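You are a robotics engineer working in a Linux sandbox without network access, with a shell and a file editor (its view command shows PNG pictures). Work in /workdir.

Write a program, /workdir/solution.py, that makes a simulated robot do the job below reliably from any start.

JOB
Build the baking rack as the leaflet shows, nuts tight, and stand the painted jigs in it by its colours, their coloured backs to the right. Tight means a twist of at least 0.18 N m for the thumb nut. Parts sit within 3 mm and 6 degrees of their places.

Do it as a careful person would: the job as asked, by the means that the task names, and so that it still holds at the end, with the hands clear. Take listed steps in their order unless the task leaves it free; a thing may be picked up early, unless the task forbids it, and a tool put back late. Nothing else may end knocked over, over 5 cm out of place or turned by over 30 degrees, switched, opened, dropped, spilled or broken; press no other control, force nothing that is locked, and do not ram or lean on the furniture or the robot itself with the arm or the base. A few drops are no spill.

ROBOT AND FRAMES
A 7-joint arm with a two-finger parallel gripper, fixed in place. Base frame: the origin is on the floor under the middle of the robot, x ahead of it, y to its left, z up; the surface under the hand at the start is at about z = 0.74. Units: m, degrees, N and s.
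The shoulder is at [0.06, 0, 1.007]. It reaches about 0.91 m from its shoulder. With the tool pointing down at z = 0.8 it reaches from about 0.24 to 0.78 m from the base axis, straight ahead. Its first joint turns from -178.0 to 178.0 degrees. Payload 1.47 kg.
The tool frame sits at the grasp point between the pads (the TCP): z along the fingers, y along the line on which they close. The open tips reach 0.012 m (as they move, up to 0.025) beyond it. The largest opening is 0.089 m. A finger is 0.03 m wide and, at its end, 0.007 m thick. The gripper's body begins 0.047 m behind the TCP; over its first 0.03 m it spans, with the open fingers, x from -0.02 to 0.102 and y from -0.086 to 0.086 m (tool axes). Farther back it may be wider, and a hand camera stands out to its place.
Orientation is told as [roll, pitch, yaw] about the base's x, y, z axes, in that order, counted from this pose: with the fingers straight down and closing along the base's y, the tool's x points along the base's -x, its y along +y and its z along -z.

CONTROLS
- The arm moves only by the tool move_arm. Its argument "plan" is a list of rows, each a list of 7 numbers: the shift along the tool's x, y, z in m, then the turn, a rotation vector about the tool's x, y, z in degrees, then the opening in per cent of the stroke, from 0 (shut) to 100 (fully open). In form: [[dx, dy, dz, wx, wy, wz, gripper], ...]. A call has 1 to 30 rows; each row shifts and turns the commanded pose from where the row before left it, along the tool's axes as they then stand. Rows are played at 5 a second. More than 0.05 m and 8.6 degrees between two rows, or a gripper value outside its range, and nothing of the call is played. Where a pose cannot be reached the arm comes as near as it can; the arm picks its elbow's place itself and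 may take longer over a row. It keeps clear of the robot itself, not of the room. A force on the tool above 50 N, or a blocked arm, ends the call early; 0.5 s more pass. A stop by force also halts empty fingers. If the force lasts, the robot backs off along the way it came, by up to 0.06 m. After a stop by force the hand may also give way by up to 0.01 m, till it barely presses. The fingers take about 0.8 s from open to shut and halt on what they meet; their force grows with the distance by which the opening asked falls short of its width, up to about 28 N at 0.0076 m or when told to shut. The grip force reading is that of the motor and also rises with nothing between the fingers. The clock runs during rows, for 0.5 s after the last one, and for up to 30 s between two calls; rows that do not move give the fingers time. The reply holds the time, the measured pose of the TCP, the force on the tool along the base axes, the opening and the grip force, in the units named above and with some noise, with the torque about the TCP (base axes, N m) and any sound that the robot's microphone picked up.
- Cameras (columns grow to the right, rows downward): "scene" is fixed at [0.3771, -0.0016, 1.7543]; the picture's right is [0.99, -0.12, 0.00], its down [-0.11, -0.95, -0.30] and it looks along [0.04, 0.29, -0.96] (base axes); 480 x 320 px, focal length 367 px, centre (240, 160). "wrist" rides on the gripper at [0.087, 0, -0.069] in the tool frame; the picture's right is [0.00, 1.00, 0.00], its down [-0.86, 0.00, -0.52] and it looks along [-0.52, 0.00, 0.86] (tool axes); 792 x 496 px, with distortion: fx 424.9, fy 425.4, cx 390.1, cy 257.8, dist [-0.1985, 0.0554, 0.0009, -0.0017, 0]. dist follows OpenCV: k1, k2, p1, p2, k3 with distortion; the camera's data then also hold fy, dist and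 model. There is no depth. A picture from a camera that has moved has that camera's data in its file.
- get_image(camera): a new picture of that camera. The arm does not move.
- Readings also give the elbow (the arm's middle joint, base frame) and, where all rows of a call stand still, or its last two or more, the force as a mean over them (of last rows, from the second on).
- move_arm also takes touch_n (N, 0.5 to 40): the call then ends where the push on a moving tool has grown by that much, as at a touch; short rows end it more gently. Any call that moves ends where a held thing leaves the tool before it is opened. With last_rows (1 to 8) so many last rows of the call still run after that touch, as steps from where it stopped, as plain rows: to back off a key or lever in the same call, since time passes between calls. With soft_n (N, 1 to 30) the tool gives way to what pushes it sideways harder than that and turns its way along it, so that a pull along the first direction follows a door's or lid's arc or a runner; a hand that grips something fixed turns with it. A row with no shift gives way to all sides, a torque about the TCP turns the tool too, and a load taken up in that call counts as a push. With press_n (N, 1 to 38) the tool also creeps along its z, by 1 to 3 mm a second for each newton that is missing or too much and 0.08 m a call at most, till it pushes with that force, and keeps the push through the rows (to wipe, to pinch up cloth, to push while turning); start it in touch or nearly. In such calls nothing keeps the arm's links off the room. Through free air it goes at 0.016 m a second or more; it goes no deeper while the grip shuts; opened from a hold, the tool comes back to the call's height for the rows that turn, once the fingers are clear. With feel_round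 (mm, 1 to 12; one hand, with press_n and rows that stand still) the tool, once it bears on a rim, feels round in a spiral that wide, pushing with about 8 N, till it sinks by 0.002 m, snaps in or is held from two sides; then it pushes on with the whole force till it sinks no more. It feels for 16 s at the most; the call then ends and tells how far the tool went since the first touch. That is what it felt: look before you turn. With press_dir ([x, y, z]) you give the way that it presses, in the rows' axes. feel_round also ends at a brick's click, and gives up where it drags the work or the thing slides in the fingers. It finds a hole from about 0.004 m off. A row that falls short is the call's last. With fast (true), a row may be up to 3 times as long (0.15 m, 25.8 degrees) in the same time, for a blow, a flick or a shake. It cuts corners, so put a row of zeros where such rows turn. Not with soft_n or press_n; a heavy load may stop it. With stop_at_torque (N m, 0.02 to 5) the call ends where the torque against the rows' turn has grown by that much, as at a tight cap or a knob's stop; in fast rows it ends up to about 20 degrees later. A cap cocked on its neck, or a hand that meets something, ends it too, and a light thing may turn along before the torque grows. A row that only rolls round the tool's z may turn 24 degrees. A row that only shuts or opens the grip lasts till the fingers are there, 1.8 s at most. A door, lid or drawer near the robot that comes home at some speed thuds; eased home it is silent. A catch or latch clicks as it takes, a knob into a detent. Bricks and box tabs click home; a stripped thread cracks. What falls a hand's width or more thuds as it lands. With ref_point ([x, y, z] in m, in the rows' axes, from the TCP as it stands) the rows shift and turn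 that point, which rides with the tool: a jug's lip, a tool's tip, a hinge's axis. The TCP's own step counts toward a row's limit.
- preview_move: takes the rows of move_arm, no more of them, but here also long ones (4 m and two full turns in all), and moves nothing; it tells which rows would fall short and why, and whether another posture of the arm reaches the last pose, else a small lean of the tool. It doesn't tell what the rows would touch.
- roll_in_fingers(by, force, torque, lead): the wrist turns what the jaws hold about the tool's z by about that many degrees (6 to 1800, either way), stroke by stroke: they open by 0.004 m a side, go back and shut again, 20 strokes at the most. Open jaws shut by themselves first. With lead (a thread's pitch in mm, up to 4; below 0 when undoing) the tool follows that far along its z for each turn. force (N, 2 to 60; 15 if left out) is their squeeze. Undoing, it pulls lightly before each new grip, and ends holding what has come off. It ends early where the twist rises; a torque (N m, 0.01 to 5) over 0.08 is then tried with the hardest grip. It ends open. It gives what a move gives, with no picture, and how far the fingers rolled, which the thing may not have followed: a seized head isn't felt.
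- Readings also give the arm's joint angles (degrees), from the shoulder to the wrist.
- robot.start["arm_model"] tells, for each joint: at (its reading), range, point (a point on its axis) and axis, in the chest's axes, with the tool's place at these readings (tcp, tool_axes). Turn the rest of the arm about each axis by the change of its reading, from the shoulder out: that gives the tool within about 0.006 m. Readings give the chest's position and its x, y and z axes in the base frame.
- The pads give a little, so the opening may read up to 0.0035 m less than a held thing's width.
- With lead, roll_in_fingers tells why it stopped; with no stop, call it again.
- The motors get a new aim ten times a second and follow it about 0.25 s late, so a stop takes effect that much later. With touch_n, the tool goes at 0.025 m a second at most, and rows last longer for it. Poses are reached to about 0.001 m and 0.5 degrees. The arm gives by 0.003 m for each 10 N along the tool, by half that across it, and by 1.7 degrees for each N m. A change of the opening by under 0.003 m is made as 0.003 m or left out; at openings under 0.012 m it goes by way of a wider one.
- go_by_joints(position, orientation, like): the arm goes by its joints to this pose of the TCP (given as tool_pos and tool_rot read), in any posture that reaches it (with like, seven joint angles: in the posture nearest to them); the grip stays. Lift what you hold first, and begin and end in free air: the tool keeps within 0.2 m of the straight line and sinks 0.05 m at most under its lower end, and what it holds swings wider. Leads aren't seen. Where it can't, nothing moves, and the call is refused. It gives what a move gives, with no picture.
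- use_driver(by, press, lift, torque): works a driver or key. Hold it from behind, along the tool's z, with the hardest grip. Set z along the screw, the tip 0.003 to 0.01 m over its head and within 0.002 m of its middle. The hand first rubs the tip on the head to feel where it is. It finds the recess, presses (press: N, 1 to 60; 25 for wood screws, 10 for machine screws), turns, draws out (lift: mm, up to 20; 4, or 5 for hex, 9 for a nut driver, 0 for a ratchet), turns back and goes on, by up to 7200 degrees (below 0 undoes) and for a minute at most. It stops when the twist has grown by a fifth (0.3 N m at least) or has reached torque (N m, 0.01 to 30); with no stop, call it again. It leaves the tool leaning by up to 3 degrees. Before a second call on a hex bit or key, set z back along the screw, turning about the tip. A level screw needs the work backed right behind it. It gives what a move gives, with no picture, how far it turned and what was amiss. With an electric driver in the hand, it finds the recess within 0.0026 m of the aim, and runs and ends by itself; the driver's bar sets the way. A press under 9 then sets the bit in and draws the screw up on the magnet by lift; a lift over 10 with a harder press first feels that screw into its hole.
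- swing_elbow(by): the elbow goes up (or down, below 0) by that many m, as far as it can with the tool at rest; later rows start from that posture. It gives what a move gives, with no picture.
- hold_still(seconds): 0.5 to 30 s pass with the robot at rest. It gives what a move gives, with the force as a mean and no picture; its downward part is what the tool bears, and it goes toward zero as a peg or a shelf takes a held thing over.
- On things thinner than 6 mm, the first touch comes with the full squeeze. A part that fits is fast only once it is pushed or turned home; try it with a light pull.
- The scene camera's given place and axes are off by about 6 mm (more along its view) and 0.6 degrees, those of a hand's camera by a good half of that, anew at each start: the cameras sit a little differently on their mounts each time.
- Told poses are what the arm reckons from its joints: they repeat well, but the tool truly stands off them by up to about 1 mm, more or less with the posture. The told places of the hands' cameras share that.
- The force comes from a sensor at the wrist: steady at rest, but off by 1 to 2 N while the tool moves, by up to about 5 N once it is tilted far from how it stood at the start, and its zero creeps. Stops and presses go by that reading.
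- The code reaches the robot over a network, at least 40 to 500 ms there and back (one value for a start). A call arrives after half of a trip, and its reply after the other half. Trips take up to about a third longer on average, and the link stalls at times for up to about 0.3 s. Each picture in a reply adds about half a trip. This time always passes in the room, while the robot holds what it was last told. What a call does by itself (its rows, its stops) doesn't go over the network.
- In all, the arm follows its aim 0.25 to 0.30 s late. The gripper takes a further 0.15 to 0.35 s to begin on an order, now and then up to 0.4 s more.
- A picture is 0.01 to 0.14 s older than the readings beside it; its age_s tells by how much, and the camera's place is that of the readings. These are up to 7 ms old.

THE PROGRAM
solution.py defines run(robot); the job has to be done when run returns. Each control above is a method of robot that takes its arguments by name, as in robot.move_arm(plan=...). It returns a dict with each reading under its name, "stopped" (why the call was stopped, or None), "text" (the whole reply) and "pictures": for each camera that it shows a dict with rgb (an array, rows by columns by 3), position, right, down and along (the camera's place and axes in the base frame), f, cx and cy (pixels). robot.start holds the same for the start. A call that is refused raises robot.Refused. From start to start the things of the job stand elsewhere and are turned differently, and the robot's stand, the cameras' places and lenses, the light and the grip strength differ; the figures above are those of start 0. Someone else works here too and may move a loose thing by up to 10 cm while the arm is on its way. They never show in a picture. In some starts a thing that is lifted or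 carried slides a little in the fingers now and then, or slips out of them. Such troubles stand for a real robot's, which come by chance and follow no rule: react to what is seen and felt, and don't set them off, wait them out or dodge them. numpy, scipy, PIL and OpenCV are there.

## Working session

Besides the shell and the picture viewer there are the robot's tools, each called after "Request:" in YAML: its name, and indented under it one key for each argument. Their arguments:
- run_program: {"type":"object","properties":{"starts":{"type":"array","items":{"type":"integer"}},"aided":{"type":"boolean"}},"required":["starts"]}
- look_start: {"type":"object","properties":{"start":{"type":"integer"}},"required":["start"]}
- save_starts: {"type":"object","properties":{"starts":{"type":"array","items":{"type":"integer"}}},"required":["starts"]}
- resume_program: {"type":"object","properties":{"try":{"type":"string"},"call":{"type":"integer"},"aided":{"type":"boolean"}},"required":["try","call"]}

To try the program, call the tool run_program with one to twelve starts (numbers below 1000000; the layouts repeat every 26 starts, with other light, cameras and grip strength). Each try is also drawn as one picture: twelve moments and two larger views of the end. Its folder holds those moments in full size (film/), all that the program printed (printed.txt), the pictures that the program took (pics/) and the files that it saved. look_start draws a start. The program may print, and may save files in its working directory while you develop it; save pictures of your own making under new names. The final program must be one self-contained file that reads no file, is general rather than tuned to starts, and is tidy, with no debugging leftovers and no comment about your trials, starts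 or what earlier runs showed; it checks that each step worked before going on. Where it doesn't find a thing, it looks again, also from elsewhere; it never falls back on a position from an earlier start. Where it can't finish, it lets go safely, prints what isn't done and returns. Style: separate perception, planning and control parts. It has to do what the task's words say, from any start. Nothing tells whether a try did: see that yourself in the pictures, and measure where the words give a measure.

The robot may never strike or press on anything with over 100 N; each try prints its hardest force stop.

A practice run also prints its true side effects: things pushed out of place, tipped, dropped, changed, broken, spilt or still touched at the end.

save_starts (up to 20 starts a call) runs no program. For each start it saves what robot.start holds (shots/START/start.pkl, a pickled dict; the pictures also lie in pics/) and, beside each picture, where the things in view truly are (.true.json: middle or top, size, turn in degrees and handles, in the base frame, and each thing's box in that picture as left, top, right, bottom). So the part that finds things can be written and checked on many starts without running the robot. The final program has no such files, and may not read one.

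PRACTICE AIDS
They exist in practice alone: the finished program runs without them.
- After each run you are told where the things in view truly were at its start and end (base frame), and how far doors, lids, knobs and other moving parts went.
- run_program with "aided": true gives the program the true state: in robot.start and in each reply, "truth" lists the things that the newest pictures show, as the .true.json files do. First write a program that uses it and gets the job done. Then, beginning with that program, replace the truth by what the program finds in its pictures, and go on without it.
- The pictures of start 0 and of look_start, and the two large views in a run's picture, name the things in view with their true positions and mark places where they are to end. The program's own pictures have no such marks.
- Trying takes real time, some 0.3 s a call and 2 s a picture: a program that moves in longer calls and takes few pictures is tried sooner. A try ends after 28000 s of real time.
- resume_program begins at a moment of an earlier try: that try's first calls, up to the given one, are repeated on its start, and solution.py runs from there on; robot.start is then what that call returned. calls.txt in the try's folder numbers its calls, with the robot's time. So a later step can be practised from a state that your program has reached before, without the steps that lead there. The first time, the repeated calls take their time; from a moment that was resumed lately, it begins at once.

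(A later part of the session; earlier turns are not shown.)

```bash
cd /workdir; cat src/65_looking.py src/70_worker.py
```

```text
# ======================================================================================
# Control: travelling and looking
# ======================================================================================

class Scout:
    """Takes the hand about above the things, and keeps the scene up to date with its camera."""

    def __init__(self, robot):
        self.robot, self.arm = robot, Arm(robot)
        self.camera = WristCamera(robot.start)
        self.scene = Scene(self.camera, self.arm.kinematics.shoulder)
        self.held, self.hold = None, None         # the part in the fingers, the tool's pose in its frame

    def picture(self):
        return View(self.camera, self.robot.get_image(camera="wrist")["pictures"]["wrist"])

    def reach(self):
        return Reach(self.arm.kinematics, self.scene.others(self.held), self.scene.table)

    def hand(self):
        width = round(self.arm.width, 3)
        hand = hand_between(width, width)
        return hand.holding(apply(inverse(self.hold), self.held.shape.skin)) if self.held else hand

    def rise(self):
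        """Goes straight up to the travel height."""
        lack = self.scene.table + TRAVEL_HEIGHT - self.hand().lowest(self.arm.aim)
        if lack > 2 * MM:
            self.arm.move(shifted(self.arm.aim, lack * Z))

    def swing(self, posture, tool, splits=3):
        """Goes to a posture by the joints: in one go, else in parts, else by rows along the same way."""
        arm = self.arm
        try:
            arm.swing(posture, tool)
        except NoWay:
            middle = (arm.posture + posture) / 2
            if splits:
                self.swing(middle, arm.kinematics.tool_at(middle), splits - 1)
                self.swing(posture, tool, splits - 1)
            else:
                arm.move(arm.kinematics.tool_at(middle), tool, step=0.015)
        if arm.stopped:
            raise Trouble(f"stopped on the way ({arm.stopped})")

    def travel(self, station, reach):
        arm = self.arm
        way = reach.route(arm.posture, station.posture, self.hand())
        if way:
            for posture in way[:-1]:
                self.swing(posture, arm.kinematics.tool_at(posture))
            self.swing(station.posture, station.above)
        if not way or distance(arm.tool[:3, 3], station.above[:3, 3]) > 5 * MM or turn_between(arm.tool, station.above) > 3:
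            arm.kinematics.refused.append(station.posture)
            raise NoWay("there is no clear way for the arm")

    def views_of(self, target, count=2, span=0.2, headroom=TRAVEL_HEIGHT, earlier=(), near_side=False):
        """Pictures of the target from sides that differ from each other and from the earlier ones."""
        if self.arm.opening < FULL_OPENING:
            self.arm.set_opening(FULL_OPENING)
        reach, views = self.reach(), list(earlier)
        blocks = Blocks(thing for thing in self.scene.things if distance(thing.centre, target) > 0.03)
        options = reach.viewpoints(self.camera.mount, target, span, headroom, blocks)
        if near_side:
            outward = unit((target - self.arm.kinematics.shoulder) * (1, 1, 0))
            options = [(back, station) for back, station in options if back @ outward < 0.2]

        def cost(option):
            back, station = option
            apart = min((angle_between(back, view.eye - target) for view in views), default=90)
            return station.cost + np.abs(station.posture - self.arm.posture).max() / 100 + max(0, 38 - apart) / 6

        while options and len(views) < len(earlier) + count:
            options.sort(key=cost)
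            _, station = options.pop(0)
            try:
                self.travel(station, reach)
            except NoWay:
                continue
            views.append(self.picture())
        return views

    def look_at(self, target, count=2, span=0.2, earlier=()):
        self.scene.update(self.views_of(target, count, span, earlier=earlier))

    def spot(self, across, away):
        """A point on the table, from the stand along its edges: to the right and away from the robot."""
        stand = self.scene.stand.pose
        side = np.sign(stand[:3, 1] @ (stand[:3, 3] - self.arm.kinematics.shoulder))
        return apply(stand, (side * across, side * away, 0))

    def high_views(self, targets):
        return [view for target in targets for view in self.views_of(target, 2, 0.4, 0.29, near_side=True)]

    def find_stand(self):
        """Looks from high up where the scene camera points and, failing that, all round."""
        overview, shoulder = self.robot.start["pictures"]["scene"], self.arm.kinematics.shoulder
        eye, along = np.array(overview["position"]), np.array(overview["along"])
        aim = eye + along * (self.scene.table - eye[2]) / along[2]
        for turn in (0, 30, -30, 65, -65, 100, -100):
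            target = shoulder + rot(Z, turn) @ (aim - shoulder)
            views = self.high_views([target])
            calibrate(self.camera, views, [], (30, 20, 12, 6, 3))
            if self.scene.find_stand(views, target, 0.27):
                return views
        raise Trouble("the stand was not found")

    def first_survey(self):
        views = self.find_stand()
        views += self.high_views([self.spot(-0.15, 0.02), self.spot(0.33, 0.02)])
        self.scene.find_furniture(views)
        views += self.sweep(0.0, 1)
        self.scene.find_furniture(views)
        self.scene.update(views)

    def sweep(self, offset, count):
        """Pictures of the whole work area."""
        across = np.linspace(-0.26, 0.29, 6) + offset
        spots = [(x, -0.15 + offset) for x in across] + [(x, 0.05 + offset) for x in across[::-1]]
        views = []
        for spot in spots:
            last = views[-1:]
            views += self.views_of(self.spot(*spot), count, 0.27, earlier=last)[len(last):]
        return views
# ======================================================================================
# Control: handling the parts
# ======================================================================================

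def unmoved(part, planned, leniency):
    """Whether the part is near enough to the pose for which a move was planned."""
    turned = (turn_between(part.pose, planned) / 1.5 if part.shape is JIG
              else turn_between(part.pose, planned) * 4 if part.shape in BARS
              else angle_between(part.pose[:3, 2], planned[:3, 2]))
    return distance(part.centre, replace(part, pose=planned).centre) < 3 * MM * leniency and turned < 8 * leniency


class Worker(Scout):
    """Carries out single moves. Each one ends with the hand empty and at the travel height."""

    NUT_TORQUE = 0.28         # N m, well over the 0.18 that counts as tight
    THREAD_PITCH = 1.0        # in millimetres
    DRAG_FORCE = 4.5
    STUD_PROBES = [(0, 0), (0, 1.8), (0, -1.8), (1.8, 0), (-1.8, 0), (1.8, 1.8), (-1.8, -1.8)]    # in millimetres
    SLOT_PROBES = [(0, 0), (0, 2), (0, -2), (0, 3.8), (0, -3.8)]

    def lower(self, tool, force=5.0, slowly=0.006, via=(), step=0.002):
        """Goes to the pose, feeling for a touch and slowly at the end. Tells how far it stopped short."""
        arm = self.arm
        if distance(arm.aim[:3, 3], tool[:3, 3]) > slowly + 2 * MM:
            back = unit((arm.aim, *via)[-1][:3, 3] - tool[:3, 3])
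            arm.move(*via, shifted(tool, slowly * back), step=0.015, touch_n=max(force, 6))
        else:
            arm.stopped = None
        if slowly and not arm.stopped:
            arm.move(tool, step=step, touch_n=force)
        self.check_hold()
        short = distance(arm.tool[:3, 3], tool[:3, 3])
        return short if arm.stopped or short > 2.5 * MM else 0.0

    def check_hold(self):
        if self.held and self.arm.width < 6 * MM:
            raise Trouble(f"the {self.held.name} slipped out of the fingers")

    def approach(self, move):
        """Brings the fingers to just over the part. Gives the tool's pose as the newest pictures have it."""
        arm, scene, part, station = self.arm, self.scene, move.part, move.pick
        planned = part.pose
        if arm.opening < FULL_OPENING:
            arm.set_opening(FULL_OPENING)
        self.travel(station, self.reach())
        self.confirm(move, planned)
        arm.set_opening(station.opening)
        over = shifted(station.tool, 0.025 * way_out(station.tool) + 0.012 * Z)
        if self.lower(over, slowly=0):
            part.failed_picks.append(station.tool)
            raise Trouble(f"something is in the way of the {part.name}")
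        self.confirm(move, planned)
        anchor = JIG_HEAD if part.shape is JIG else inverse(planned)[:3] @ station.tool @ (0, 0, 0.015, 1)
        shift = apply(part.pose, anchor) - apply(planned, anchor)
        turn = rotvec(part.pose[:3, :3] @ planned[:3, :3].T)[2] * (abs(planned[2, 2]) < 0.9 or part.shape in BARS)
        swivel = pose(p=apply(planned, anchor)) @ pose(rot(Z, np.degrees(turn))) @ pose(p=-apply(planned, anchor))
        return shifted(swivel @ station.tool, shift * (1, 1, 0) + max(shift[2], 0) * Z)

    def confirm(self, move, planned):
        """Takes a picture and raises Stale if the plan no longer fits what it shows."""
        part, scene = move.part, self.scene
        changed = scene.update([self.picture()])
        hand = hand_between(move.grasp.width if move.grasp else 0, move.pick.opening)
        crowded = changed and not Terrain(scene.others(part), scene.table, scene.robot).clears(
            move.pick.tool[None], hand, -MM)[0]
        if (part not in scene.things or not unmoved(part, planned, 1 + part.doubts / 2)
                or (crowded and part.doubts < 4) or (part.quality < 0.15 and part.doubts < 2 and not part.built_in)):
            part.doubts += 1
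            raise Stale(planned[:3, 3])

    def grip(self, move):
        arm, part = self.arm, move.part
        tool = self.approach(move)
        if self.lower(tool, 4, via=[shifted(tool, 0.025 * way_out(tool))]) > 3.5 * MM:
            part.failed_picks.append(tool)
            raise Trouble(f"the fingers met something beside the {part.name}")
        arm.set_opening(0)
        if abs(arm.width - move.grasp.width) > (5 if part.shape is JIG else 3.5) * MM:
            part.failed_picks.append(tool)
            if arm.width < 6 * MM and len(part.failed_picks) > 1:
                self.scene.things.remove(part)
            arm.set_opening(move.pick.opening)
            raise Trouble(f"the fingers missed the {part.name}")
        part.doubts, part.failed_picks = 0, part.failed_picks[-1:]
        off = (inverse(tool) @ arm.tool)[:3, 3] * (1, 0, 1)
        return move.grasp.carried @ pose(p=off)

    def let_go(self, opening):
        arm = self.arm
        arm.set_opening(opening)
        if self.held:
            self.held.pose, self.held.views = arm.tool @ inverse(self.hold), []
        self.held = None
        arm.move(shifted(arm.aim, 0.03 * way_out(arm.aim)), step=0.008)
        self.rise()

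    def carry_out(self, move):
        if isinstance(move, Transfer):
            self.transfer(move)
        elif isinstance(move, Tightening):
            self.grip(move)
            self.tighten(move.part, move.goal.pose)
            self.let_go(self.arm.opening)
            self.look_at(move.part.centre, span=0.17)
        elif isinstance(move, Roll):
            self.roll(move)
        elif move.grasp:
            self.pull(move)
        else:
            self.drag(move)

    # ---- sliding

    def drag(self, move):
        arm, part = self.arm, move.part
        tool = self.approach(move)
        arm.rest(3)
        press = {"press_n": max(1.0, self.DRAG_FORCE + arm.force[2]), "press_dir": (-arm.tool[2, :3]).tolist()}
        part.handled += 0.25
        if not self.lower(shifted(tool, -6 * MM * Z), 2, 0.014) or arm.tool[2, 3] > tool[2, 3] + 7 * MM:
            part.failed_picks.append(tool)
            raise Trouble(f"the fingers did not come to bear on the {part.name}")
        arm.rest(4, **press)
        before, shift = part.centre, move.end[:3, 3] - move.pick.tool[:3, 3]
        arm.move(shifted(arm.aim, shift), step=0.004, **press)
        part.pose, part.views = shifted(part.pose, (arm.tool[:3, 3] - tool[:3, 3]) * (1, 1, 0)), []
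        self.rise()
        self.look_at(part.centre)
        if distance(part.centre, before) < 0.4 * np.linalg.norm(shift):
            part.failed_picks.append(tool)

    def pull(self, move):
        arm, stand = self.arm, self.scene.stand
        stand.handled += 1
        self.grip(move)
        start = arm.tool
        arm.move(move.end, step=0.003, touch_n=20)
        self.scene.move_large(stand, level(arm.tool @ inverse(start) @ stand.pose, stand.pose[2, 3]))
        self.let_go(move.pick.opening)
        self.look_at(stand.centre, span=0.3)

    def roll(self, move):
        arm, bar = self.arm, move.part
        self.grip(move)
        correction = arm.tool @ inverse(move.way[0])
        arm.move(*[correction @ tool for tool in move.way[1:]], touch_n=15)
        self.lower(shifted(arm.aim, -Roll.LIFT * Z), 3, Roll.LIFT)
        arm.set_opening(move.pick.opening)
        arm.move(arm.aim @ pose(p=-0.03 * Z), step=0.008)
        self.rise()
        self.scene.things.remove(bar)
        self.look_at(bar.centre, 3, 0.27)

    # ---- carrying

    def transfer(self, move):
        arm, part = self.arm, move.part
        self.hold = self.grip(move)
        self.held = part
        part.handled += 1
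        arm.move(shifted(arm.aim, 0.03 * Z), step=0.005, touch_n=12)
        self.check_hold()
        if arm.stopped:
            part.failed_picks.append(move.pick.tool)
            self.let_go(move.pick.opening)
            raise Trouble(f"the {part.name} is caught on something")
        self.rise()
        self.look_at_held()
        goal = self.deliver(move.grasp.width, [move.goal], move.choices)
        if goal is None:
            raise Trouble(f"the {part.name} would not go into its place")
        self.look_at(part.centre, span=0.17)

    def look_at_held(self):
        self.check_hold()
        view = self.picture()
        self.hold, self.held.quality = find_hold(view, self.held.shape, self.hold)
        self.held.pose = view.tool @ inverse(self.hold)
        self.scene.update([view], self.held)

    def deliver(self, width, *choices, attempts=4):
        """Takes the held part to the best goal that the first workable choice offers and leaves it."""
        part = self.held
        for attempt in range(attempts):
            planner = Planner(self.arm.kinematics, part, self.scene.others(part), self.scene.table)
            grasp = Grasp(self.hold, width)
            placings = (planner.placing(grasp, goals) for goals in choices)
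            goal, station = next(filter(None, placings), (None, None))
            if goal is None:
                return None
            try:
                self.travel(station, planner.reach)
            except NoWay:
                continue
            self.check_hold()
            if not self.lower(shifted(station.tool, (goal.depth + 0.014) * Z), slowly=0):
                self.look_at_held()
                tool = goal.pose @ self.hold
                if distance(tool[:3, 3], station.tool[:3, 3]) < 5 * MM and turn_between(tool, station.tool) < 10:
                    if self.seat(goal, tool, attempt > 1):
                        self.leave_at(goal, station.opening)
                        return goal
                    if part.shape is JIG and by_the_edges(self.hold):
                        self.hold = on_facet(self.hold, -facet_of(self.hold))
            self.rise()
            self.look_at_held()
        return None

    def leave_at(self, goal, opening):
        part = self.held
        if goal.final and part.shape is NUT:
            self.tighten(part, goal.pose)
        self.let_go(max(opening, self.arm.opening))
        if goal.base:
            part.pose = goal.pose @ goal.settling

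    def seat(self, goal, tool, widely):
        """Lowers the held part to its goal. Tells whether it may be let go."""
        if goal.base is None:
            return self.lower(shifted(tool, -MM * Z), 3) < 8 * MM
        if self.held.shape is JIG:
            return any(self.probe(goal, tool, spot, goal.depth - 10 * MM, goal.depth - 8 * MM, 3.5)
                       and self.lower(self.over(goal, tool, spot, 0), 4, goal.depth) < 7.5 * MM
                       for spot in self.SLOT_PROBES[:5 if widely else 3])
        if self.held.shape is NUT:
            return any(self.probe(goal, tool, spot, THREAD_START - 3 * MM, (THREAD_START + goal.depth) / 2, 2.5)
                       for spot in self.STUD_PROBES)
        return self.onto_studs(goal, tool)

    @staticmethod
    def over(goal, tool, spot, height):
        return shifted(tool, goal.pose[:3, :3] @ (spot[0] * MM, spot[1] * MM, 0) * (1, 1, 0) + height * Z)

    def probe(self, goal, tool, spot, lowest, entered, force):
        """Feels for the way in at a spot beside the aim. Tells whether the part came lower than `entered`."""
        arm, clear = self.arm, self.over(goal, tool, spot, goal.depth + 3 * MM)
        arm.move(shifted(arm.aim, (clear[2, 3] - arm.aim[2, 3]) * Z), clear, step=0.005, touch_n=8)
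        self.lower(self.over(goal, tool, spot, lowest), force, goal.depth + 3 * MM, step=0.0012)
        return arm.tool[2, 3] - tool[2, 3] < entered

    def onto_studs(self, goal, tool):
        """Lowers a spacer or a bar over its studs, and feels round wherever it hangs."""
        arm = self.arm
        down = {"press_n": 5, "press_dir": (-tool[2, :3]).tolist()}
        arm.move(shifted(tool, (goal.depth + 4 * MM) * Z), step=0.005, touch_n=5)
        for height in (goal.depth - 7 * MM, min(goal.depth - 7 * MM, 0.5 * MM)):
            if self.lower(shifted(arm.aim, (tool[2, 3] + height - arm.aim[2, 3]) * Z), 5, 0.012) > 2.5 * MM:
                arm.rest(3, **down)
                if arm.tool[2, 3] - tool[2, 3] > max(height + MM, 3 * MM):
                    arm.rest(3, feel_round=3, **down)
                self.check_hold()
            if arm.tool[2, 3] - tool[2, 3] > goal.depth - 2 * MM:
                return False
            if arm.tool[2, 3] - tool[2, 3] < 2 * MM:
                break
        return True

    def tighten(self, nut, seat):
        """Runs the nut down its stud until it takes the torque. The hand is round the nut."""
        arm = self.arm
        square = pose(axes_from(-Z, arm.tool[:3, 0]), (*seat[:2, 3], arm.tool[2, 3]))
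        if distance(square[:3, 3], arm.tool[:3, 3]) > 2.5 * MM or turn_between(square, arm.tool) > 2.5:
            arm.set_opening((NUT_WIDTH + 9) * MM)
            arm.move(square, step=0.002)
            arm.set_opening(0)
        arm.rest(3, press_n=4)
        self.held = None
        for _ in range(4):
            arm.call("roll_in_fingers", by=1080, force=15, torque=self.NUT_TORQUE, lead=self.THREAD_PITCH)
            arm.opening = arm.width
            if arm.stopped or arm.tool[2, 3] < square[2, 3] - THREAD_START - 2.5 * MM:
                break
        nut.tight = "torque asked for" in (arm.stopped or "")
        nut.pose, nut.views = seat, []

    def recover(self):
        """After a mishap: sets down what the hand holds, clears off and looks at what is where."""
        arm, scene = self.arm, self.scene
        spot = np.append(arm.tool[:2, 3], scene.table)
        if self.held and arm.width > 6 * MM:
            part = self.held
            self.rise()
            self.held.pose = arm.tool @ inverse(self.hold)
            planner = Planner(arm.kinematics, part, scene.others(part), scene.table)
            if self.deliver(round(arm.width, 3), table_goals(scene, planner)) is None:
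                self.lower(shifted(arm.aim, (scene.table - self.hand().lowest(arm.aim)) * Z), 3)
                self.let_go(arm.width + 9 * MM)
            spot = part.centre
        elif self.held:
            scene.things.remove(self.held)
            self.held = None
        self.rise()
        self.look_at(spot, 3, 0.25)
```

```bash
cd /workdir; cat src/80_job.py src/57_moves.py
```

```text
# ======================================================================================
# The job
# ======================================================================================

class Job:
    MOVES_PER_PLACE = 8
    TIME_LIMIT = 9000         # in seconds

    def __init__(self, robot):
        self.worker = Worker(robot)
        self.scene, self.steps = self.worker.scene, leaflet_steps()
        self.strategy, self.searches = None, 0

    def do(self):
        self.worker.first_survey()
        self.strategy = Strategy(self.worker.arm.kinematics, self.scene, self.steps)
        for _ in range(3):
            for step in self.steps:
                if not self.complete(step) and step[0].shape is not JIG:
                    return
            if self.check_rack():
                return

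    def complete(self, step):
        """Works on one step of the leaflet. Tells whether it is done."""
        patience = 6 + self.MOVES_PER_PLACE * len(self.take_stock(step))
        while (places := self.take_stock(step)) and patience > 0 and self.worker.arm.reading["t"] < self.TIME_LIMIT:
            try:
                patience -= 1 if self.work_toward(places) else 5
            except Stale as stale:
                patience -= 0.5
                self.safely(self.worker.rise)
                self.safely(self.worker.look_at, stale.spot, 2, 0.22)
            except Trouble as trouble:
                patience -= 1
                print(trouble)
                self.safely(self.worker.recover)
        return not places

    def safely(self, action, *arguments):
        try:
            action(*arguments)
        except Trouble as trouble:
            print(f"while sorting that out: {trouble}")
            self.worker.recover()

    def work_toward(self, places):
        """Makes the next move and tells whether there was one. If not, it looks at the parts anew."""
        if self.scene.missing() > self.scene.lost or not self.strategy.parts_for(places):
            self.search()
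        move = self.strategy.next_move(places)
        if move:
            self.worker.carry_out(move)
            return True
        print("no move was found for: " + ", ".join(place.name for place in places))
        for part in self.strategy.parts_for(places):
            self.worker.look_at(part.centre, 3, 0.17)
        return False

    def search(self):
        """Looks the whole work area over for missing parts, from other points each time."""
        self.searches += 1
        self.scene.update(self.worker.sweep(0.03 * np.sin(2.4 * self.searches), 1))
        self.scene.lost = self.scene.missing()

    def take_stock(self, step):
        """Counts the parts that were seen to sit at places of this step as built in; gives the open places."""
        for place in step:
            for part in filter(place.takes, self.scene.things):
                if (not place.part and part.views and misfit(part, place, self.scene.stand) < 1
                        and (part.shape is not NUT or part.tight)):
                    place.part, part.built_in = part, True
                    part.pose = seated(part, place, self.scene.stand)
        return [place for place in step if not place.part]

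    def check_rack(self):
        """Looks the finished rack over. Tells whether all jigs still stand in their places."""
        rows = [step for step in self.steps if step[0].shape is JIG]
        for place in itertools.chain(*rows):
            if place.part:
                place.part.built_in, place.part = False, None
        self.worker.look_at(self.scene.stand.centre + 0.07 * Z, 4, 0.2)
        return not any([self.take_stock(row) for row in rows])

    def leave(self):
        """Lets go, takes the hand clear and tells what is not done."""
        if self.worker.held:
            self.safely(self.worker.recover)
        self.worker.rise()
        undone = [place.name for step in self.steps for place in step if not place.part]
        print("Not done: " + ", ".join(undone) if undone else "The rack is built and all jigs stand in it.")


def run(robot):
    job = Job(robot)
    try:
        job.do()
    except Trouble as trouble:
        print(f"Giving up: {trouble}")
    job.leave()
# ======================================================================================
# Planning: the job and its next move
# ======================================================================================

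@dataclass(eq=False)
class Place:
    """Where a part belongs, in the frame of the stand."""
    name: str
    shape: Shape
    pose: np.ndarray
    depth: float
    colour: str = ""
    part: Thing = None        # the part that has been built in here

    def takes(self, thing):
        return thing.shape is self.shape and thing.colour == self.colour and not thing.built_in


ROWS = {"rear": (36, LONG_SPACER, ("blue", "bronze", "pink", "bronze", "blue")),
        "front": (-36, SHORT_SPACER, ("bronze", "green", "pink", "green", "bronze"))}
STUD_STUB = 20                # how far a stud stands out of its spacer, in millimetres
SLOT_DEPTH = 0.0245
THREAD_START = 0.006          # a nut stands this much above its place before it is turned


def leaflet_steps():
    """The places of the parts, step by step as the leaflet shows them."""
    def at(x, y, z):
        return pose(p=np.array([x, y, z]) * MM)

    spacers, bars, nuts, jig_rows = [], [], [], []
    for row, (y, spacer, colours) in ROWS.items():
        seat = PLATE_HEIGHT + spacer.length
        top = seat + EAR_THICKNESS
        for side, x in (("left", -STUD_X), ("right", STUD_X)):
            spacers.append(Place(f"{row} {side} spacer", spacer, at(x, y, seat - spacer.length / 2),
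                                 (spacer.length + STUD_STUB) * MM))
            nuts.append(Place(f"{row} {side} nut", NUT, at(x, y, top + NUT_HEIGHT / 2),
                              (STUD_STUB - EAR_THICKNESS) * MM))
        bars.append(Place(f"{row} bar", BAR, at(0, y, top - BAR_HEIGHT), STUD_STUB * MM))
        jig_rows.append([Place(f"{row} jig {k + 1} ({colour})", JIG, at(x, y, top) @ JIG_IN_SLOT,
                               SLOT_DEPTH, colour) for k, (x, colour) in enumerate(zip(BAR_SLOTS, colours))])
    return [spacers, bars, nuts, *jig_rows]


def turned_about(place, step=15):
    return [place @ pose(rot(Z, angle)) for angle in range(0, 360, step)]


def into_slot(mouth, cost, base, final=False):
    return Goal(mouth @ JIG_ENTERING, cost, base, SLOT_DEPTH, final, inverse(JIG_ENTERING) @ JIG_IN_SLOT)


def final_goals(place, stand):
    """The poses in which a part can be left at its place. A spacer slides the last way by itself."""
    if place.shape is JIG:
        return [into_slot(place.pose @ inverse(JIG_IN_SLOT), 0, stand, final=True)]
    if place.shape in (BAR, NUT):
        return [Goal(offset, 0, stand, place.depth, final=True)
                for offset in turned_about(place.pose, 180 if place.shape is BAR else 15)]
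    seats = turned_about(place.pose) + turned_about(place.pose @ pose(rot(X, 180)))
    return [Goal(shifted(seat, fall * Z), 70 * fall, stand, place.depth - fall, True, pose(p=-fall * seat[2, :3]))
            for fall in (0, 0.01, 0.02) for seat in seats]


def slot_goals(scene, steps, part):
    """The free slots in which a jig can wait to be gripped anew: in the holder or, the wrong way
    round, in the finished rack."""
    mouths = [(mouth, 1.5, base) for base, mouth in scene.slots() if base.shape is HOLDER]
    places = list(itertools.chain(*steps))
    if all(place.part for place in places if place.shape is not JIG):
        mouths += [(place.pose @ inverse(JIG_IN_SLOT) @ pose(rot(Z, 180)), 2.5, scene.stand)
                   for place in places if place.shape is JIG]
    others = np.vstack([thing.skin for thing in scene.others(part) if thing.shape in SMALL_PARTS] + [Z[None]])
    goals = []
    for mouth, cost, base in mouths:
        x, y, z = apply(inverse(base.pose @ mouth), others).T / MM
        if not ((np.abs(x + 5) < 20) & (np.abs(y) < 12) & (z > -20) & (z < 80)).any():
            goals.append(into_slot(mouth, cost, base))
    return goals


def resting_poses(part):
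    """How a part can be set down on the table: its turn, and the cost of going on from there."""
    as_it_is = (part.pose[:3, :3], 7.0)
    if part.shape is JIG:
        return [as_it_is] + [(rot(X, side * 93) @ rot(Z, -side * spin), 7.2)
                             for side in (1, -1) for spin in (0, FACET_ANGLE)]
    if part.shape in BARS:
        return [(np.eye(3), 1.5)]
    if part.shape is NUT:
        return [(np.eye(3), 1.5), (rot(X, 46), 3.5), as_it_is]
    ends = [np.eye(3), rot(X, 180)]
    return [(end, 1.5) for end in ends] + [(end @ rot(X, 90), 4.5) for end in ends] + [as_it_is]


def gap_to_stand(place, points):
    """How far the points lie outside the outline of the stand at this place."""
    return (np.abs(apply(inverse(place), points)[:, :2]) - STAND.boxes[0][1][:2]).max(axis=1)


def table_goals(scene, planner):
    """Free places on the table, within easy reach, where a part can wait to be gripped anew."""
    shape, shoulder = planner.part.shape, planner.reach.kinematics.shoulder
    steps = np.arange(-0.4, 0.4, 0.01)
    spots = np.dstack([*np.meshgrid(steps, steps), np.zeros((len(steps),) * 2)]).reshape(-1, 3)
    spots = spots + (*scene.stand.pose[:2, 3], scene.table)
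    taken = ((planner.terrain.coarse[planner.terrain.cells(spots)] > scene.table + MM) | ~scene.on_table(spots)
             | ~scene.in_work_area(spots) | (gap_to_stand(scene.stand.pose, spots) < 0.03)
             | (np.linalg.norm(spots - scene.stand.centre, axis=1) > 0.31))
    room = cv2.distanceTransform(np.uint8(~taken).reshape(len(steps), -1), cv2.DIST_L2, 5).ravel() * 0.01
    scores = np.minimum(room, 0.09) - 0.2 * np.abs(np.linalg.norm((spots - shoulder)[:, :2], axis=1) - 0.46)
    scores[(room < 0.025) | (np.linalg.norm(spots - planner.part.centre, axis=1) < 0.03)] = -1
    goals = []
    for rank in range(120 if shape in BARS else 3):
        spot = spots[scores.argmax()]
        if scores.max() <= -1:
            break
        scores[np.linalg.norm(spots - spot, axis=1) < (0.018 if shape in BARS else 0.07)] = -1
        for turn, cost in resting_poses(planner.part):
            skin = shape.skin @ turn.T
            middle = turn @ (JIG_HEAD / 2 if shape is JIG else np.zeros(3))
            rest = pose(turn, (*-middle[:2], -skin[:, 2].min()))
            for yaw in range(0, 360, 15 if cost < 2 else 30):
                goal = flat_pose(*spot, yaw) @ rest
                awkward = abs(goal[:3, 2] @ unit((spot - shoulder) * (1, 1, 0)))
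                if (planner.terrain.gaps(goal[None], shape.skin[::7], planner.terrain.coarse)[0] > -MM
                        and scene.on_table(apply(goal, 0.7 * shape.skin[::70])).all()):
                    goals.append(Goal(goal, cost + 0.2 * min(rank, 5) + awkward))
    return goals


def dearer(goals, extra):
    return [replace(goal, cost=goal.cost + extra) for goal in goals]


def misfit(part, place, stand):
    """How far a part is from sitting at a place, as a share of what is allowed."""
    seat = stand.pose @ place.pose
    relative = inverse(seat) @ part.pose
    if part.shape is JIG:
        return max(distance(part.centre, apply(seat, JIG_HEAD)) / (3.5 * MM), angle_between(relative[:3, 2], Z) / 7,
                   angle_between(relative[:3, 0], X) / 30)
    if part.shape is BAR:
        ends = apply(relative, np.outer((-1, 1), STUD_X * MM * X))
        return max(np.linalg.norm(np.abs(ends) - STUD_X * MM * X, axis=1).max() / (2.2 * MM),
                   angle_between(relative[:3, 2], Z) / 8)
    axis = relative[:3, 2] * (1 if part.shape is NUT else np.sign(relative[2, 2]))
    return max(np.linalg.norm(relative[:3, 3]) / (2.6 * MM), angle_between(axis, Z) / 12)


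def seated(part, place, stand):
    """The pose of a part that sits exactly at the place, the way round that it now is."""
    turns = [np.eye(3)] if part.shape is JIG else [np.eye(3), rot(Z, 180)]
    return min((stand.pose @ place.pose @ pose(turn) for turn in turns), key=lambda seat: turn_between(seat, part.pose))


class Strategy:
    """Chooses the next move that brings a part nearer to its place."""

    GOOD_ENOUGH, TOO_DEAR = 2.5, 20
    DRAG_COST = 6.5
    LONGEST_PULL = 0.042      # of the stand, from where it first stood

    def __init__(self, kinematics, scene, steps):
        self.kinematics, self.scene, self.steps = kinematics, scene, steps
        self.stand_at_first = scene.stand.pose

    def planner(self, part):
        return Planner(self.kinematics, part, self.scene.others(part), self.scene.table)

    def loose(self):
        return [thing for thing in self.scene.things if thing.shape in PART_COUNTS and not thing.built_in]

    def next_move(self, places):
        """The next move toward filling the open places of one step; None if there is none."""
        if places[0].shape is BAR:                # the near bar goes first: it is the stand's handle
            places = [min(places, key=lambda place: distance(self.spot(place), self.kinematics.shoulder))]
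        return (self.clear_the_stand() or self.pull_the_stand() or self.finish_nut(places) or self.advance(places)
                or self.stand_bar_up() or self.clear_the_way(places))

    def stand_bar_up(self):
        """A roll of a bar that has fallen on its side, or else a move to where there is room for that."""
        for bar in self.scene.all(FALLEN_BAR):
            planner = self.planner(bar)
            roll = planner.roll(bar.pose)
            if roll and roll.cost < 6:
                return roll
            goals = [replace(goal, cost=other.cost) for goal in table_goals(self.scene, planner)
                     if (other := planner.roll(goal.pose))]
            return planner.transfer(goals, True, roll.cost - 1 if roll else self.TOO_DEAR) or roll
        return None

    def spot(self, place):
        return apply(self.scene.stand.pose, place.pose[:3, 3])

    def parts_for(self, places):
        return [part for part in self.loose() if any(place.takes(part) for place in places)]

    def on_stud(self, nut, place):
        x, y, z = apply(inverse(self.scene.stand.pose @ place.pose), nut.centre)
        return nut.shape is place.shape is NUT and is_upright(nut) and np.hypot(x, y) < 3 * MM and z < THREAD_START + 2 * MM

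    def finish_nut(self, places):
        for nut, place in itertools.product(self.loose(), places):
            if self.on_stud(nut, place):
                nut.pose = pose(p=(*self.spot(place)[:2], nut.pose[2, 3]))
                planner = self.planner(nut)
                if pick := planner.square_pick(1.5) or planner.square_pick(6):
                    return Tightening(nut, *pick, final_goals(place, self.scene.stand)[0])
        return None

    def advance(self, places):
        """The best move of a part for one of the places: into it, or else to where it is easier to take."""
        stand, best = self.scene.stand, None
        parts = [part for part in self.parts_for(places)
                 if not any(self.on_stud(part, place) for place in itertools.chain(*self.steps))]
        parts.sort(key=lambda part: (len(part.failed_picks) + part.doubts // 2, -part.handled * is_upright(part),
                                     not is_upright(part), distance(part.centre, stand.centre)))
        for part in parts:
            planner = self.planner(part)
            goals = [goal for place in places if place.takes(part) for goal in final_goals(place, stand)]
            best = planner.transfer(goals, part.shape in (NUT, BAR), best.cost if best else self.TOO_DEAR) or best
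            if (not best or best.cost > self.GOOD_ENOUGH) and not planner.easy_to_take():
                best = self.aside(planner, best.cost if best else self.TOO_DEAR) or best
            if best and best.cost <= self.GOOD_ENOUGH + 3 * (part.shape is JIG):
                break
        return best

    def aside(self, planner, limit):
        """The best move that leaves the part in a slot or on the table, easier to take than now."""
        part, best = planner.part, None
        again = 2.0 * part.handled                # moves that led nowhere make further ones dearer

        def bound():
            return best.cost if best else limit

        def rising(place):
            return place[2, 2] if part.shape is NUT else abs(place[2, 2])

        if part.shape is JIG:
            goals = slot_goals(self.scene, self.steps, part)
            best = planner.transfer(dearer(goals, again * is_upright(part)), limit=limit)
        if part.shape is not JIG or not is_upright(part):
            goals = [replace(goal, cost=goal.cost + again * (rising(goal.pose) < rising(part.pose) + 0.2))
                     for goal in table_goals(self.scene, planner)]
            best = planner.transfer(goals, limit=bound()) or best
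            if part.shape in SMALL_PARTS and bound() > self.DRAG_COST + again + 1:
                drag = planner.drag(self.scene.on_table)
                if drag and drag.cost + self.DRAG_COST + again < bound():
                    best = replace(drag, cost=drag.cost + self.DRAG_COST + again)
        return best

    def first_aside(self, parts):
        return next(filter(None, (self.aside(self.planner(part), self.TOO_DEAR) for part in parts)), None)

    def clear_the_stand(self):
        """A move of a loose part that lies on the stand, or so near that the rack would shut it in."""
        stand, places = self.scene.stand, list(itertools.chain(*self.steps))
        room = 0.03 if not any(place.part for place in places) else 0
        return self.first_aside(
            part for part in self.loose() if part.shape is not BAR and part.handled < 4
            and part.centre[2] < self.scene.table + 0.03
            and gap_to_stand(stand.pose, part.skin).min() < room * (part.shape is JIG)
            and all(misfit(part, place, stand) > 2 for place in places if place.takes(part)))

    def clear_the_way(self, places):
        """A move of a loose thing that lies next to one of the places, or next to a part for them."""
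        parts = self.parts_for(places)
        spots = [part.centre for part in parts] + [self.spot(place) for place in places]
        gaps = {thing: min(distance(thing.centre, spot) for spot in spots) + 0.015 * thing.handled
                for thing in self.loose() if thing not in parts}
        return self.first_aside(thing for thing in sorted(gaps, key=gaps.get) if gaps[thing] < 0.1)

    def overreach(self, place):
        studs = apply(place, [(x * MM, row[0] * MM, 0) for x in (-STUD_X, STUD_X) for row in ROWS.values()])
        return np.linalg.norm((studs - self.kinematics.shoulder)[:, :2], axis=1).max() - EASY_REACH

    def pull_the_stand(self):
        """If its studs are hard to reach, a slide of the stand toward the robot, held by a bar."""
        stand, scene = self.scene.stand, self.scene
        bars = [bar for bar in scene.all(BAR) if bar.built_in]
        if not bars or stand.handled >= 3 or self.overreach(stand.pose) < 6 * MM:
            return None
        obstacles = [(thing.skin[thing.skin[:, 2] < scene.table + 0.01], 30 if thing.shape in SMALL_PARTS else 300)
                     for thing in scene.others(stand) if not thing.built_in]
        obstacles = [(near, weight) for points, weight in obstacles
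                     if len(near := thinned(points[gap_to_stand(stand.pose, points) < 0.08], 3 * MM))]

        def cost(end):
            pushed = sum(weight * max(0, 3 * MM - gap_to_stand(end, points).min()) for points, weight in obstacles)
            return (pushed + 300 * max(0, self.overreach(end)) + 10 * distance(end[:3, 3], stand.centre)
                    + 0.04 * turn_between(end, stand.pose))

        steps = np.arange(-0.042, 0.043, 0.006)
        ends = [self.stand_at_first @ flat_pose(x, y, 0, turn) for x in steps for y in steps
                for turn in range(-15, 16, 3) if np.hypot(x, y) <= self.LONGEST_PULL]
        end = min((end for end in ends if self.overreach(end) < self.overreach(stand.pose) - 4 * MM),
                  key=cost, default=None)
        planner = self.planner(min(bars, key=lambda bar: distance(bar.centre, self.kinematics.shoulder)))
        pick = end is not None and (planner.square_pick(1.5) or planner.square_pick(6))
        return Slide(planner.part, *pick, end @ inverse(stand.pose) @ pick[1].tool, 0) if pick else None
```

```bash
cd /workdir; cat src/50_reach.py src/60_arm.py; cat ed.py
```

```text
# ======================================================================================
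# Planning: where the arm can be
# ======================================================================================

FULL_OPENING = 0.0888
WRIST_SETBACK, WRIST_OFFSET = 0.247, 0.076        # of the wrist: behind the TCP, and from the tool's axis
EASY_REACH = 0.688                                # from the shoulder, for a hand that points straight down


class Kinematics:
    """The arm's joints, from the model that the robot gives. All methods take many postures."""

    FREE = [0, 1, 3, 4, 5, 6]                     # the third joint is chosen, not solved for

    def __init__(self, start):
        model = start["arm_model"]
        chest = pose(np.array(start["chest axes"]).T, start["chest position"])
        self.home, self.limits = np.array(model["at"]), np.array(model["range"])
        self.points = apply(chest, model["point"])
        self.axes = unit(model["axis"]) @ chest[:3, :3].T
        self.tool = chest @ pose(axes_from(model["tool_axes"][2], model["tool_axes"][0]), model["tcp"])
        self.shoulder = self.points[1]
        self.known_postures = {}
        self.refused = []                         # postures that the arm did not get to
        self.span = distance(self.points[1], self.points[3]) + distance(self.points[3], self.points[5])

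    def forward(self, postures):
        """The tool's poses, and a point on each joint's axis and its direction."""
        angles = np.radians(postures - self.home)[..., None, None]
        skews = np.cross(np.eye(3), self.axes[:, None])
        steps = np.tile(np.eye(4), (len(postures), 7, 1, 1))
        steps[..., :3, :3] += np.sin(angles) * skews + (1 - np.cos(angles)) * (skews @ skews)
        steps[..., :3, 3] = self.points - (steps[..., :3, :3] @ self.points[..., None])[..., 0]
        for k in range(1, 7):
            steps[:, k] = steps[:, k - 1] @ steps[:, k]
        points = (steps[..., :3, :3] @ self.points[..., None])[..., 0] + steps[..., :3, 3]
        return steps[:, 6] @ self.tool, points, (steps[..., :3, :3] @ self.axes[..., None])[..., 0]

    def solve(self, target, seeds, rounds=22):
        """The postures near the seeds that put the tool on the target, and which of them do."""
        postures = np.array(seeds, float)
        for _ in range(rounds):
            tools, points, axes = self.forward(postures)
            turn = target[:3, :3] @ tools[:, :3, :3].transpose(0, 2, 1)
            angle = np.arccos(np.clip((np.einsum("nii->n", turn) - 1) / 2, -1, 1))
            turn = unit((turn - turn.transpose(0, 2, 1))[:, (2, 0, 1), (1, 2, 0)]) * angle[:, None]
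            error = np.hstack([target[:3, 3] - tools[:, :3, 3], 0.25 * turn])
            slopes = np.dstack([np.cross(axes, tools[:, None, :3, 3] - points), 0.25 * axes])[:, self.FREE]
            if np.abs(error).max() < 0.02 * MM:
                break
            step = np.linalg.solve(slopes @ slopes.transpose(0, 2, 1) + 1e-4 * np.eye(6),
                                   slopes @ error[..., None])[..., 0]
            step *= np.minimum(1, 0.5 / (np.abs(step).max(axis=1, keepdims=True) + 1e-9))
            postures[:, self.FREE] += np.degrees(step)
            postures = (postures + 180) % 360 - 180
        valid = (np.linalg.norm(error, axis=1) < 0.5 * MM) & (self.slack(postures).min(axis=1) > 3)
        return postures, valid

    def slack(self, postures):
        return np.minimum(postures - self.limits[:, 0], self.limits[:, 1] - postures)

    def tool_at(self, posture):
        return self.forward(posture[None])[0][0]

    def postures_near(self, target):
        """As `postures`, but for any target close to this one."""
        key = (*np.round(target[:3, :3] * 8).ravel(), *np.round(target[:3, 3] / 0.025))
        if key not in self.known_postures:
            self.known_postures[key] = self.postures(target)[:4]
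        return self.known_postures[key]

    def postures(self, target, swivels=(0, 30, -30, 60, -60)):
        """Postures that reach the target, each with a cost, the easiest first."""
        if distance(apply(target, -WRIST_SETBACK * Z), self.shoulder) > self.span + WRIST_OFFSET:
            return []
        bearing = heading(target[:3, 3] - self.shoulder)
        seeds = [(bearing - swivel / 2, 15, swivel, 95, roll, bend, spin)
                 for swivel in swivels
                 for roll, bend in ((0, 70), (80, 60), (-80, 60), (0, -30)) for spin in (-90, 90)]
        postures, valid = self.solve(target, seeds)
        postures = postures[valid][np.unique(np.round(postures[valid] / 3), axis=0, return_index=True)[1]]
        costs = ((postures[:, 2] / 60) ** 2 + (postures[:, 4] / 90) ** 2 + (postures[:, 6] / 200) ** 2
                 + (np.maximum(0, 1 - self.slack(postures) / 25) ** 2).sum(axis=1) * 3
                 + np.maximum(0, 1 - postures[:, 3] / 45) * 3 + np.maximum(0, postures[:, 3] - 148) / 12
                 + (postures[:, 1] < -60) * 2)
        return [(costs[k], postures[k]) for k in np.argsort(costs)]

    def undersides(self, postures):
        """Points on the underside of the links beyond the upper arm."""
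        _, points, axes = self.forward(postures)
        elbow, wrist = points[:, 3], points[:, 5]
        balls = [elbow + share * (wrist - elbow) for share in (0, 0.2, 0.4)]
        balls += [wrist - back * axes[:, 4] for back in (0.05, 0.1, 0.16, 0.22)]
        balls += [wrist + side * axes[:, 5] for side in (-0.025, 0.025)]
        ball = np.vstack([circle(60, 0, count=10), circle(44, -44, count=8), [(0, 0, -62)]]) * MM
        return (np.stack(balls, axis=1)[:, :, None] + ball).reshape(-1, 3)


def block_points(blocks, spacing):
    """Points all over blocks that are given by their x, y and z ranges in millimetres."""
    points = []
    for ranges in np.reshape(blocks, (-1, 3, 2)):
        steps = [np.linspace(low, high, int(abs(high - low) / spacing) + 2) for low, high in ranges]
        grid = np.stack(np.meshgrid(*steps), axis=-1).reshape(-1, 3)
        points.append(grid[(grid[..., None] == ranges).any(axis=(1, 2))] * MM)
    return np.vstack(points)


@dataclass
class Hand:
    """Points on the hand, in the tool's frame: close together on the fingers, fewer on the rest."""
    corners: np.ndarray
    fingers: np.ndarray
    rest: np.ndarray

    def holding(self, points):
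        return Hand(self.corners, self.fingers, np.vstack([self.rest, thinned(points, 8 * MM)]))

    def lowest(self, tool):
        return min(apply(tool, points)[:, 2].min() for points in (self.corners, self.rest))


@functools.lru_cache(64)
def hand_between(narrow, wide, margin=0):
    """The hand with its fingers anywhere between two openings, `margin` millimetres stouter."""
    inner, outer = narrow / 2 / MM, wide / 2 / MM + margin
    tip, root = fingertip(narrow) / MM, fingertip(wide) / MM
    rest = [(-23, 23, -52, 52, -80, -36), (-38, 38, -52, 52, -150, -72),                 # body
            (-57, -30, -19, 19, -112, -73), (-43, 43, -43, 43, -292, -145),
            (76, 112, -22, 22, -94, -56), (32, 92, -19, 19, -125, -87),                  # camera
            (-18, 18, -outer - 45, outer + 45, -90, root - 53)]                          # linkage
    pads, fingers = [], []
    for side in (1, -1):
        pads.append((-15 - margin, 15 + margin, side * inner, side * (outer + 7.6), root - 38, tip))
        fingers += [(-11 - margin, 11 + margin, side * (inner + 7), side * (outer + 13), root - 38, root - 14),
                    (-19 - margin, 19 + margin, side * (inner + 2), side * (outer + 25), root - 56, root - 35)]
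    return Hand(block_points(pads + fingers, 100),
                np.vstack([block_points(pads, 3.5), block_points(fingers, 6)]), block_points(rest, 14))


ROBOT_FOOT = Shape("robot's foot").block(75, 75, 300, 330, 0).finish(8)


class Terrain:
    """The height of all things, seen from above. What is clear of it can be reached from above."""

    def __init__(self, things, table, robot):
        foot = Thing(ROBOT_FOOT, pose(p=(*robot[:2], table)))
        points = np.vstack([thing.skin for thing in [*things, foot]])
        self.origin = points[:, :2].min(axis=0) - 12 * MM
        self.size = ((points[:, :2].max(axis=0) - self.origin) / MM + 12).astype(np.int32)   # in millimetres
        heights = np.full(self.size.prod(), table, np.float32)
        np.maximum.at(heights, self.cells(points), points[:, 2].astype(np.float32))
        self.fine, self.coarse = (
            cv2.dilate(heights.reshape(self.size[::-1]), cv2.getStructuringElement(cv2.MORPH_ELLIPSE, size))
            .ravel() for size in ((4, 4), (15, 15)))

    def cells(self, points):
        column, row = (np.clip((points[..., k] - self.origin[k]) / MM, 0, self.size[k] - 1).astype(np.int32)
                       for k in (0, 1))
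        return row * self.size[0] + column

    def height_at(self, points):
        return self.fine[self.cells(points)]

    def gaps(self, poses, points, heights):
        """For each pose, the least height of the points over the terrain."""
        placed = points @ poses[:, :3, :3].transpose(0, 2, 1) + poses[:, None, :3, 3]
        return (placed[..., 2] - heights[self.cells(placed)]).min(axis=1, initial=1)

    def clears(self, tools, hand, gap=0.0):
        """For each pose of the tool, whether the hand is clear of everything."""
        left = np.arange(len(tools))
        for points, heights, least in ((hand.corners, self.fine, 0), (hand.rest, self.coarse, 3 * MM),
                                       (hand.fingers, self.fine, 0)):
            left = left[self.gaps(tools[left], points, heights) > least + gap]
        return np.isin(np.arange(len(tools)), left)


TRAVEL_HEIGHT = 0.145         # over the table, of the lowest point of the hand and of what it holds


@dataclass
class Station:
    """A pose of the tool, and a free pose above it with the posture for that."""
    tool: np.ndarray
    above: np.ndarray
    posture: np.ndarray
    cost: float
    opening: float = 0.0


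class Reach:
    """Finds postures and routes among a fixed set of things."""

    def __init__(self, kinematics, things, table):
        self.kinematics, self.table = kinematics, table
        self.terrain = Terrain(things, table, kinematics.shoulder)

    def links_clear(self, postures):
        points = self.kinematics.undersides(np.array(postures))
        return self.terrain.gaps(np.eye(4)[None], points, self.terrain.coarse)[0] > 0

    def station(self, tool, hand):
        """How to come straight down to this pose from the travel height; None if there is no way."""
        rise = max(0.0, self.table + TRAVEL_HEIGHT - hand.lowest(tool))
        for cost, posture in self.kinematics.postures_near(tool):
            way = [posture]
            for share in (0, 0.3, 0.65, 1):
                solved, valid = self.kinematics.solve(shifted(tool, share * rise * Z), way[-1:], 7)
                if not valid[0] or np.abs(solved[0] - way[-1]).max() > 45:
                    break
                way.append(solved[0])
            else:
                if self.links_clear(way[1:]) and all(np.abs(way[-1] - refused).max() > 12
                                                     for refused in self.kinematics.refused):
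                    return Station(tool, shifted(tool, rise * Z), way[-1], cost)
        return None

    def overstretch(self, tools):
        """For each pose of the tool, by how much its wrist is farther off than is easy to reach."""
        wrists = tools[:, :3, 3] - WRIST_SETBACK * tools[:, :3, 2] - self.kinematics.shoulder
        along = np.einsum("ni,ni->n", wrists, tools[:, :3, 2])
        across = np.linalg.norm(np.cross(wrists, tools[:, :3, 2]), axis=1)
        return np.maximum(0, np.hypot(along, across - WRIST_OFFSET) + WRIST_OFFSET - EASY_REACH)

    def follows(self, station, end, hand):
        """Whether the arm can go on from a station to this pose, and up again."""
        rise = max(0.0, self.table + TRAVEL_HEIGHT - hand.lowest(end))
        way = [station.posture]
        for tool in (station.tool, blend(station.tool, end, 0.5), end, shifted(end, rise * Z)):
            solved, valid = self.kinematics.solve(tool, way[-1:], 10)
            if not valid[0] or np.abs(solved[0] - way[-1]).max() > 60:
                return False
            way.append(solved[0])
        return self.links_clear(way[1:])

    def sweep_clear(self, start, end, hand):
        """Whether the arm may turn all its joints evenly from one posture to the other."""
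        postures = np.linspace(start, end, int(np.abs(end - start).max() / 3) + 3)
        tools = self.kinematics.forward(postures)[0]
        gaps = self.terrain.gaps(tools, hand.rest, self.terrain.coarse)
        lows = np.array([hand.lowest(tool) for tool in tools])
        return (gaps.min() > min(0.03, gaps[0] - 0.004, gaps[-1] - 0.004)
                and lows.min() > min(self.table + TRAVEL_HEIGHT, lows[0], lows[-1]) - 0.012
                and self.links_clear(postures[1:-1]))

    def route(self, start, end, hand):
        """The postures to pass on the way from `start` to `end`; None if no way is clear."""
        if self.sweep_clear(start, end, hand):
            return [end]
        lifts = []
        for posture in (start, end):
            tool = self.kinematics.tool_at(posture)
            inward = unit((self.kinematics.shoulder - tool[:3, 3]) * (1, 1, 0))
            inward *= np.clip(distance(tool[:2, 3], self.kinematics.shoulder[:2]) - 0.42, -0.05, 0.1)
            for up in (0.05, 0.13):
                solved, valid = self.kinematics.solve(shifted(tool, inward + up * Z), [posture])
                lifts.append(list(solved[valid]))
        middle = (start + end) / 2
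        middle[1:6] = (-5, 0, 100, 0, 80)
        bows = [list(np.linspace(start, end, count + 2)[1:-1] - (0, back, 0, 0, 0, 0, 0))
                for count, back in ((1, 10), (1, 22), (3, 18), (4, 32))]
        options = [bows[0], lifts[0], lifts[2], bows[1], lifts[0] + lifts[2], lifts[1] + lifts[3], *bows[2:],
                   [middle], lifts[1] + bows[3] + lifts[3], lifts[1] + [middle] + lifts[3]]
        for option in options:
            way = [start, *option, end]
            if all(self.sweep_clear(a, b, hand) for a, b in zip(way, way[1:])):
                return way[1:]
        return None

    def viewpoints(self, mount, target, span, headroom, blocks):
        """The stations from which the camera looks at the target, with the side that it is on."""
        hand, found = hand_between(FULL_OPENING, FULL_OPENING), []
        for slant, cost in ((31, 0), (14, 0.5), (48, 1)):
            for azimuth in range(0, 360, 30):
                back = rot(Z, azimuth) @ rot(Y, slant) @ Z
                tool = pose(axes_from(-back, np.cross(back, Z)), target + span * back) @ inverse(mount)
                tool = shifted(tool, back / back[2] * max(0, self.table + headroom - hand.lowest(tool)))
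                if self.terrain.clears(tool[None], hand, 0.02)[0]:
                    hidden = blocks.hide(apply(tool, mount[:3, 3]), target[None] + 5 * MM * Z)[0]
                    found += [(back, Station(tool, tool, posture, cost + effort + 4 * hidden))
                              for effort, posture in self.kinematics.postures(tool, (0,))[:1]
                              if self.links_clear([posture])]
            if sum(station.cost < 2.5 for _, station in found) >= 7:
                break
        return found
# ======================================================================================
# Control: the arm
# ======================================================================================

class Trouble(Exception):
    """Something did not go as it was planned."""


class NoWay(Trouble):
    """The arm cannot go where it was to go."""


class Stale(Exception):
    """A picture shows that the things near a spot are not where the plan took them to be."""

    def __init__(self, spot):
        super().__init__()
        self.spot = spot


class Arm:
    """Moves the tool to poses in the base frame and keeps the newest readings."""

    def __init__(self, robot):
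        self.robot = robot
        self.kinematics = Kinematics(robot.start)
        self.opening = FULL_OPENING               # as it was last asked for
        self.note(robot.start)
        self.aim = self.tool                      # the commanded pose, from which rows go on

    def note(self, reading):
        self.reading = reading
        self.tool = told_tool_pose(reading)
        self.posture = np.array(reading["joint angles"])
        self.width = reading["width"]
        self.force = np.array(reading["contact_force"])
        self.stopped = reading.get("stopped")

    def call(self, control, **arguments):
        try:
            self.note(getattr(self.robot, control)(**arguments))
        except self.robot.Refused as refusal:
            raise NoWay(f"the robot refused a move ({refusal})") from refusal
        self.aim = self.tool

    def play(self, rows, **options):
        grip = float(np.clip(100 * self.opening / FULL_OPENING, 0, 100))
        for first in range(0, len(rows), 30):
            self.call("move_arm", plan=[[*map(float, row), grip] for row in rows[first:first + 30]],
                      **options)
            if self.stopped:
                break

    def move(self, *targets, step=0.025, **options):
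        """Goes straight from target to target, `step` at most in a row."""
        rows, here = [], self.aim
        for target in targets:
            count = int(max(distance(here[:3, 3], target[:3, 3]) / step, turn_between(here, target) / 6)) + 1
            start = here
            for k in range(count):
                there = blend(start, target, (k + 1) / count)
                change = inverse(here) @ there
                rows.append([*change[:3, 3], *np.degrees(rotvec(change[:3, :3]))])
                here = there
        self.play(rows, **options)
        if not self.stopped and not {"press_n", "soft_n"} & set(options):
            self.aim = here

    def rest(self, count=2, **options):
        self.move(*[self.aim] * count, **options)

    def set_opening(self, opening):
        self.opening = opening
        self.rest(1)

    def swing(self, posture, tool):
        angles = Rotation.from_matrix(tool[:3, :3] @ TOOL_DOWN).as_euler("xyz", degrees=True)
        self.call("go_by_joints", position=tool[:3, 3].tolist(), orientation=angles.tolist(),
                  like=posture.tolist())
        if not self.stopped:
            self.aim = tool
import glob
def sub(f,a,b,n=1):
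    f=glob.glob('/workdir/src/'+f+'*')[0] if f[:2].isdigit() else '/workdir/'+f
    s=open(f).read();assert a in s,(f,a);assert n!=1 or s.count(a)==1,('multi',f,a);open(f,'w').write(s.replace(a,b))
def between(f,a,b,new):
    "replace from the start of a up to (not including) b; b None = end"
    f=glob.glob('/workdir/src/'+f+'*')[0] if f[:2].isdigit() else '/workdir/'+f
    s=open(f).read();assert s.count(a)==1,(f,a,s.count(a));i=s.index(a);j=len(s) if b is None else s.index(b,i+1);open(f,'w').write(s[:i]+new+s[j:])
```

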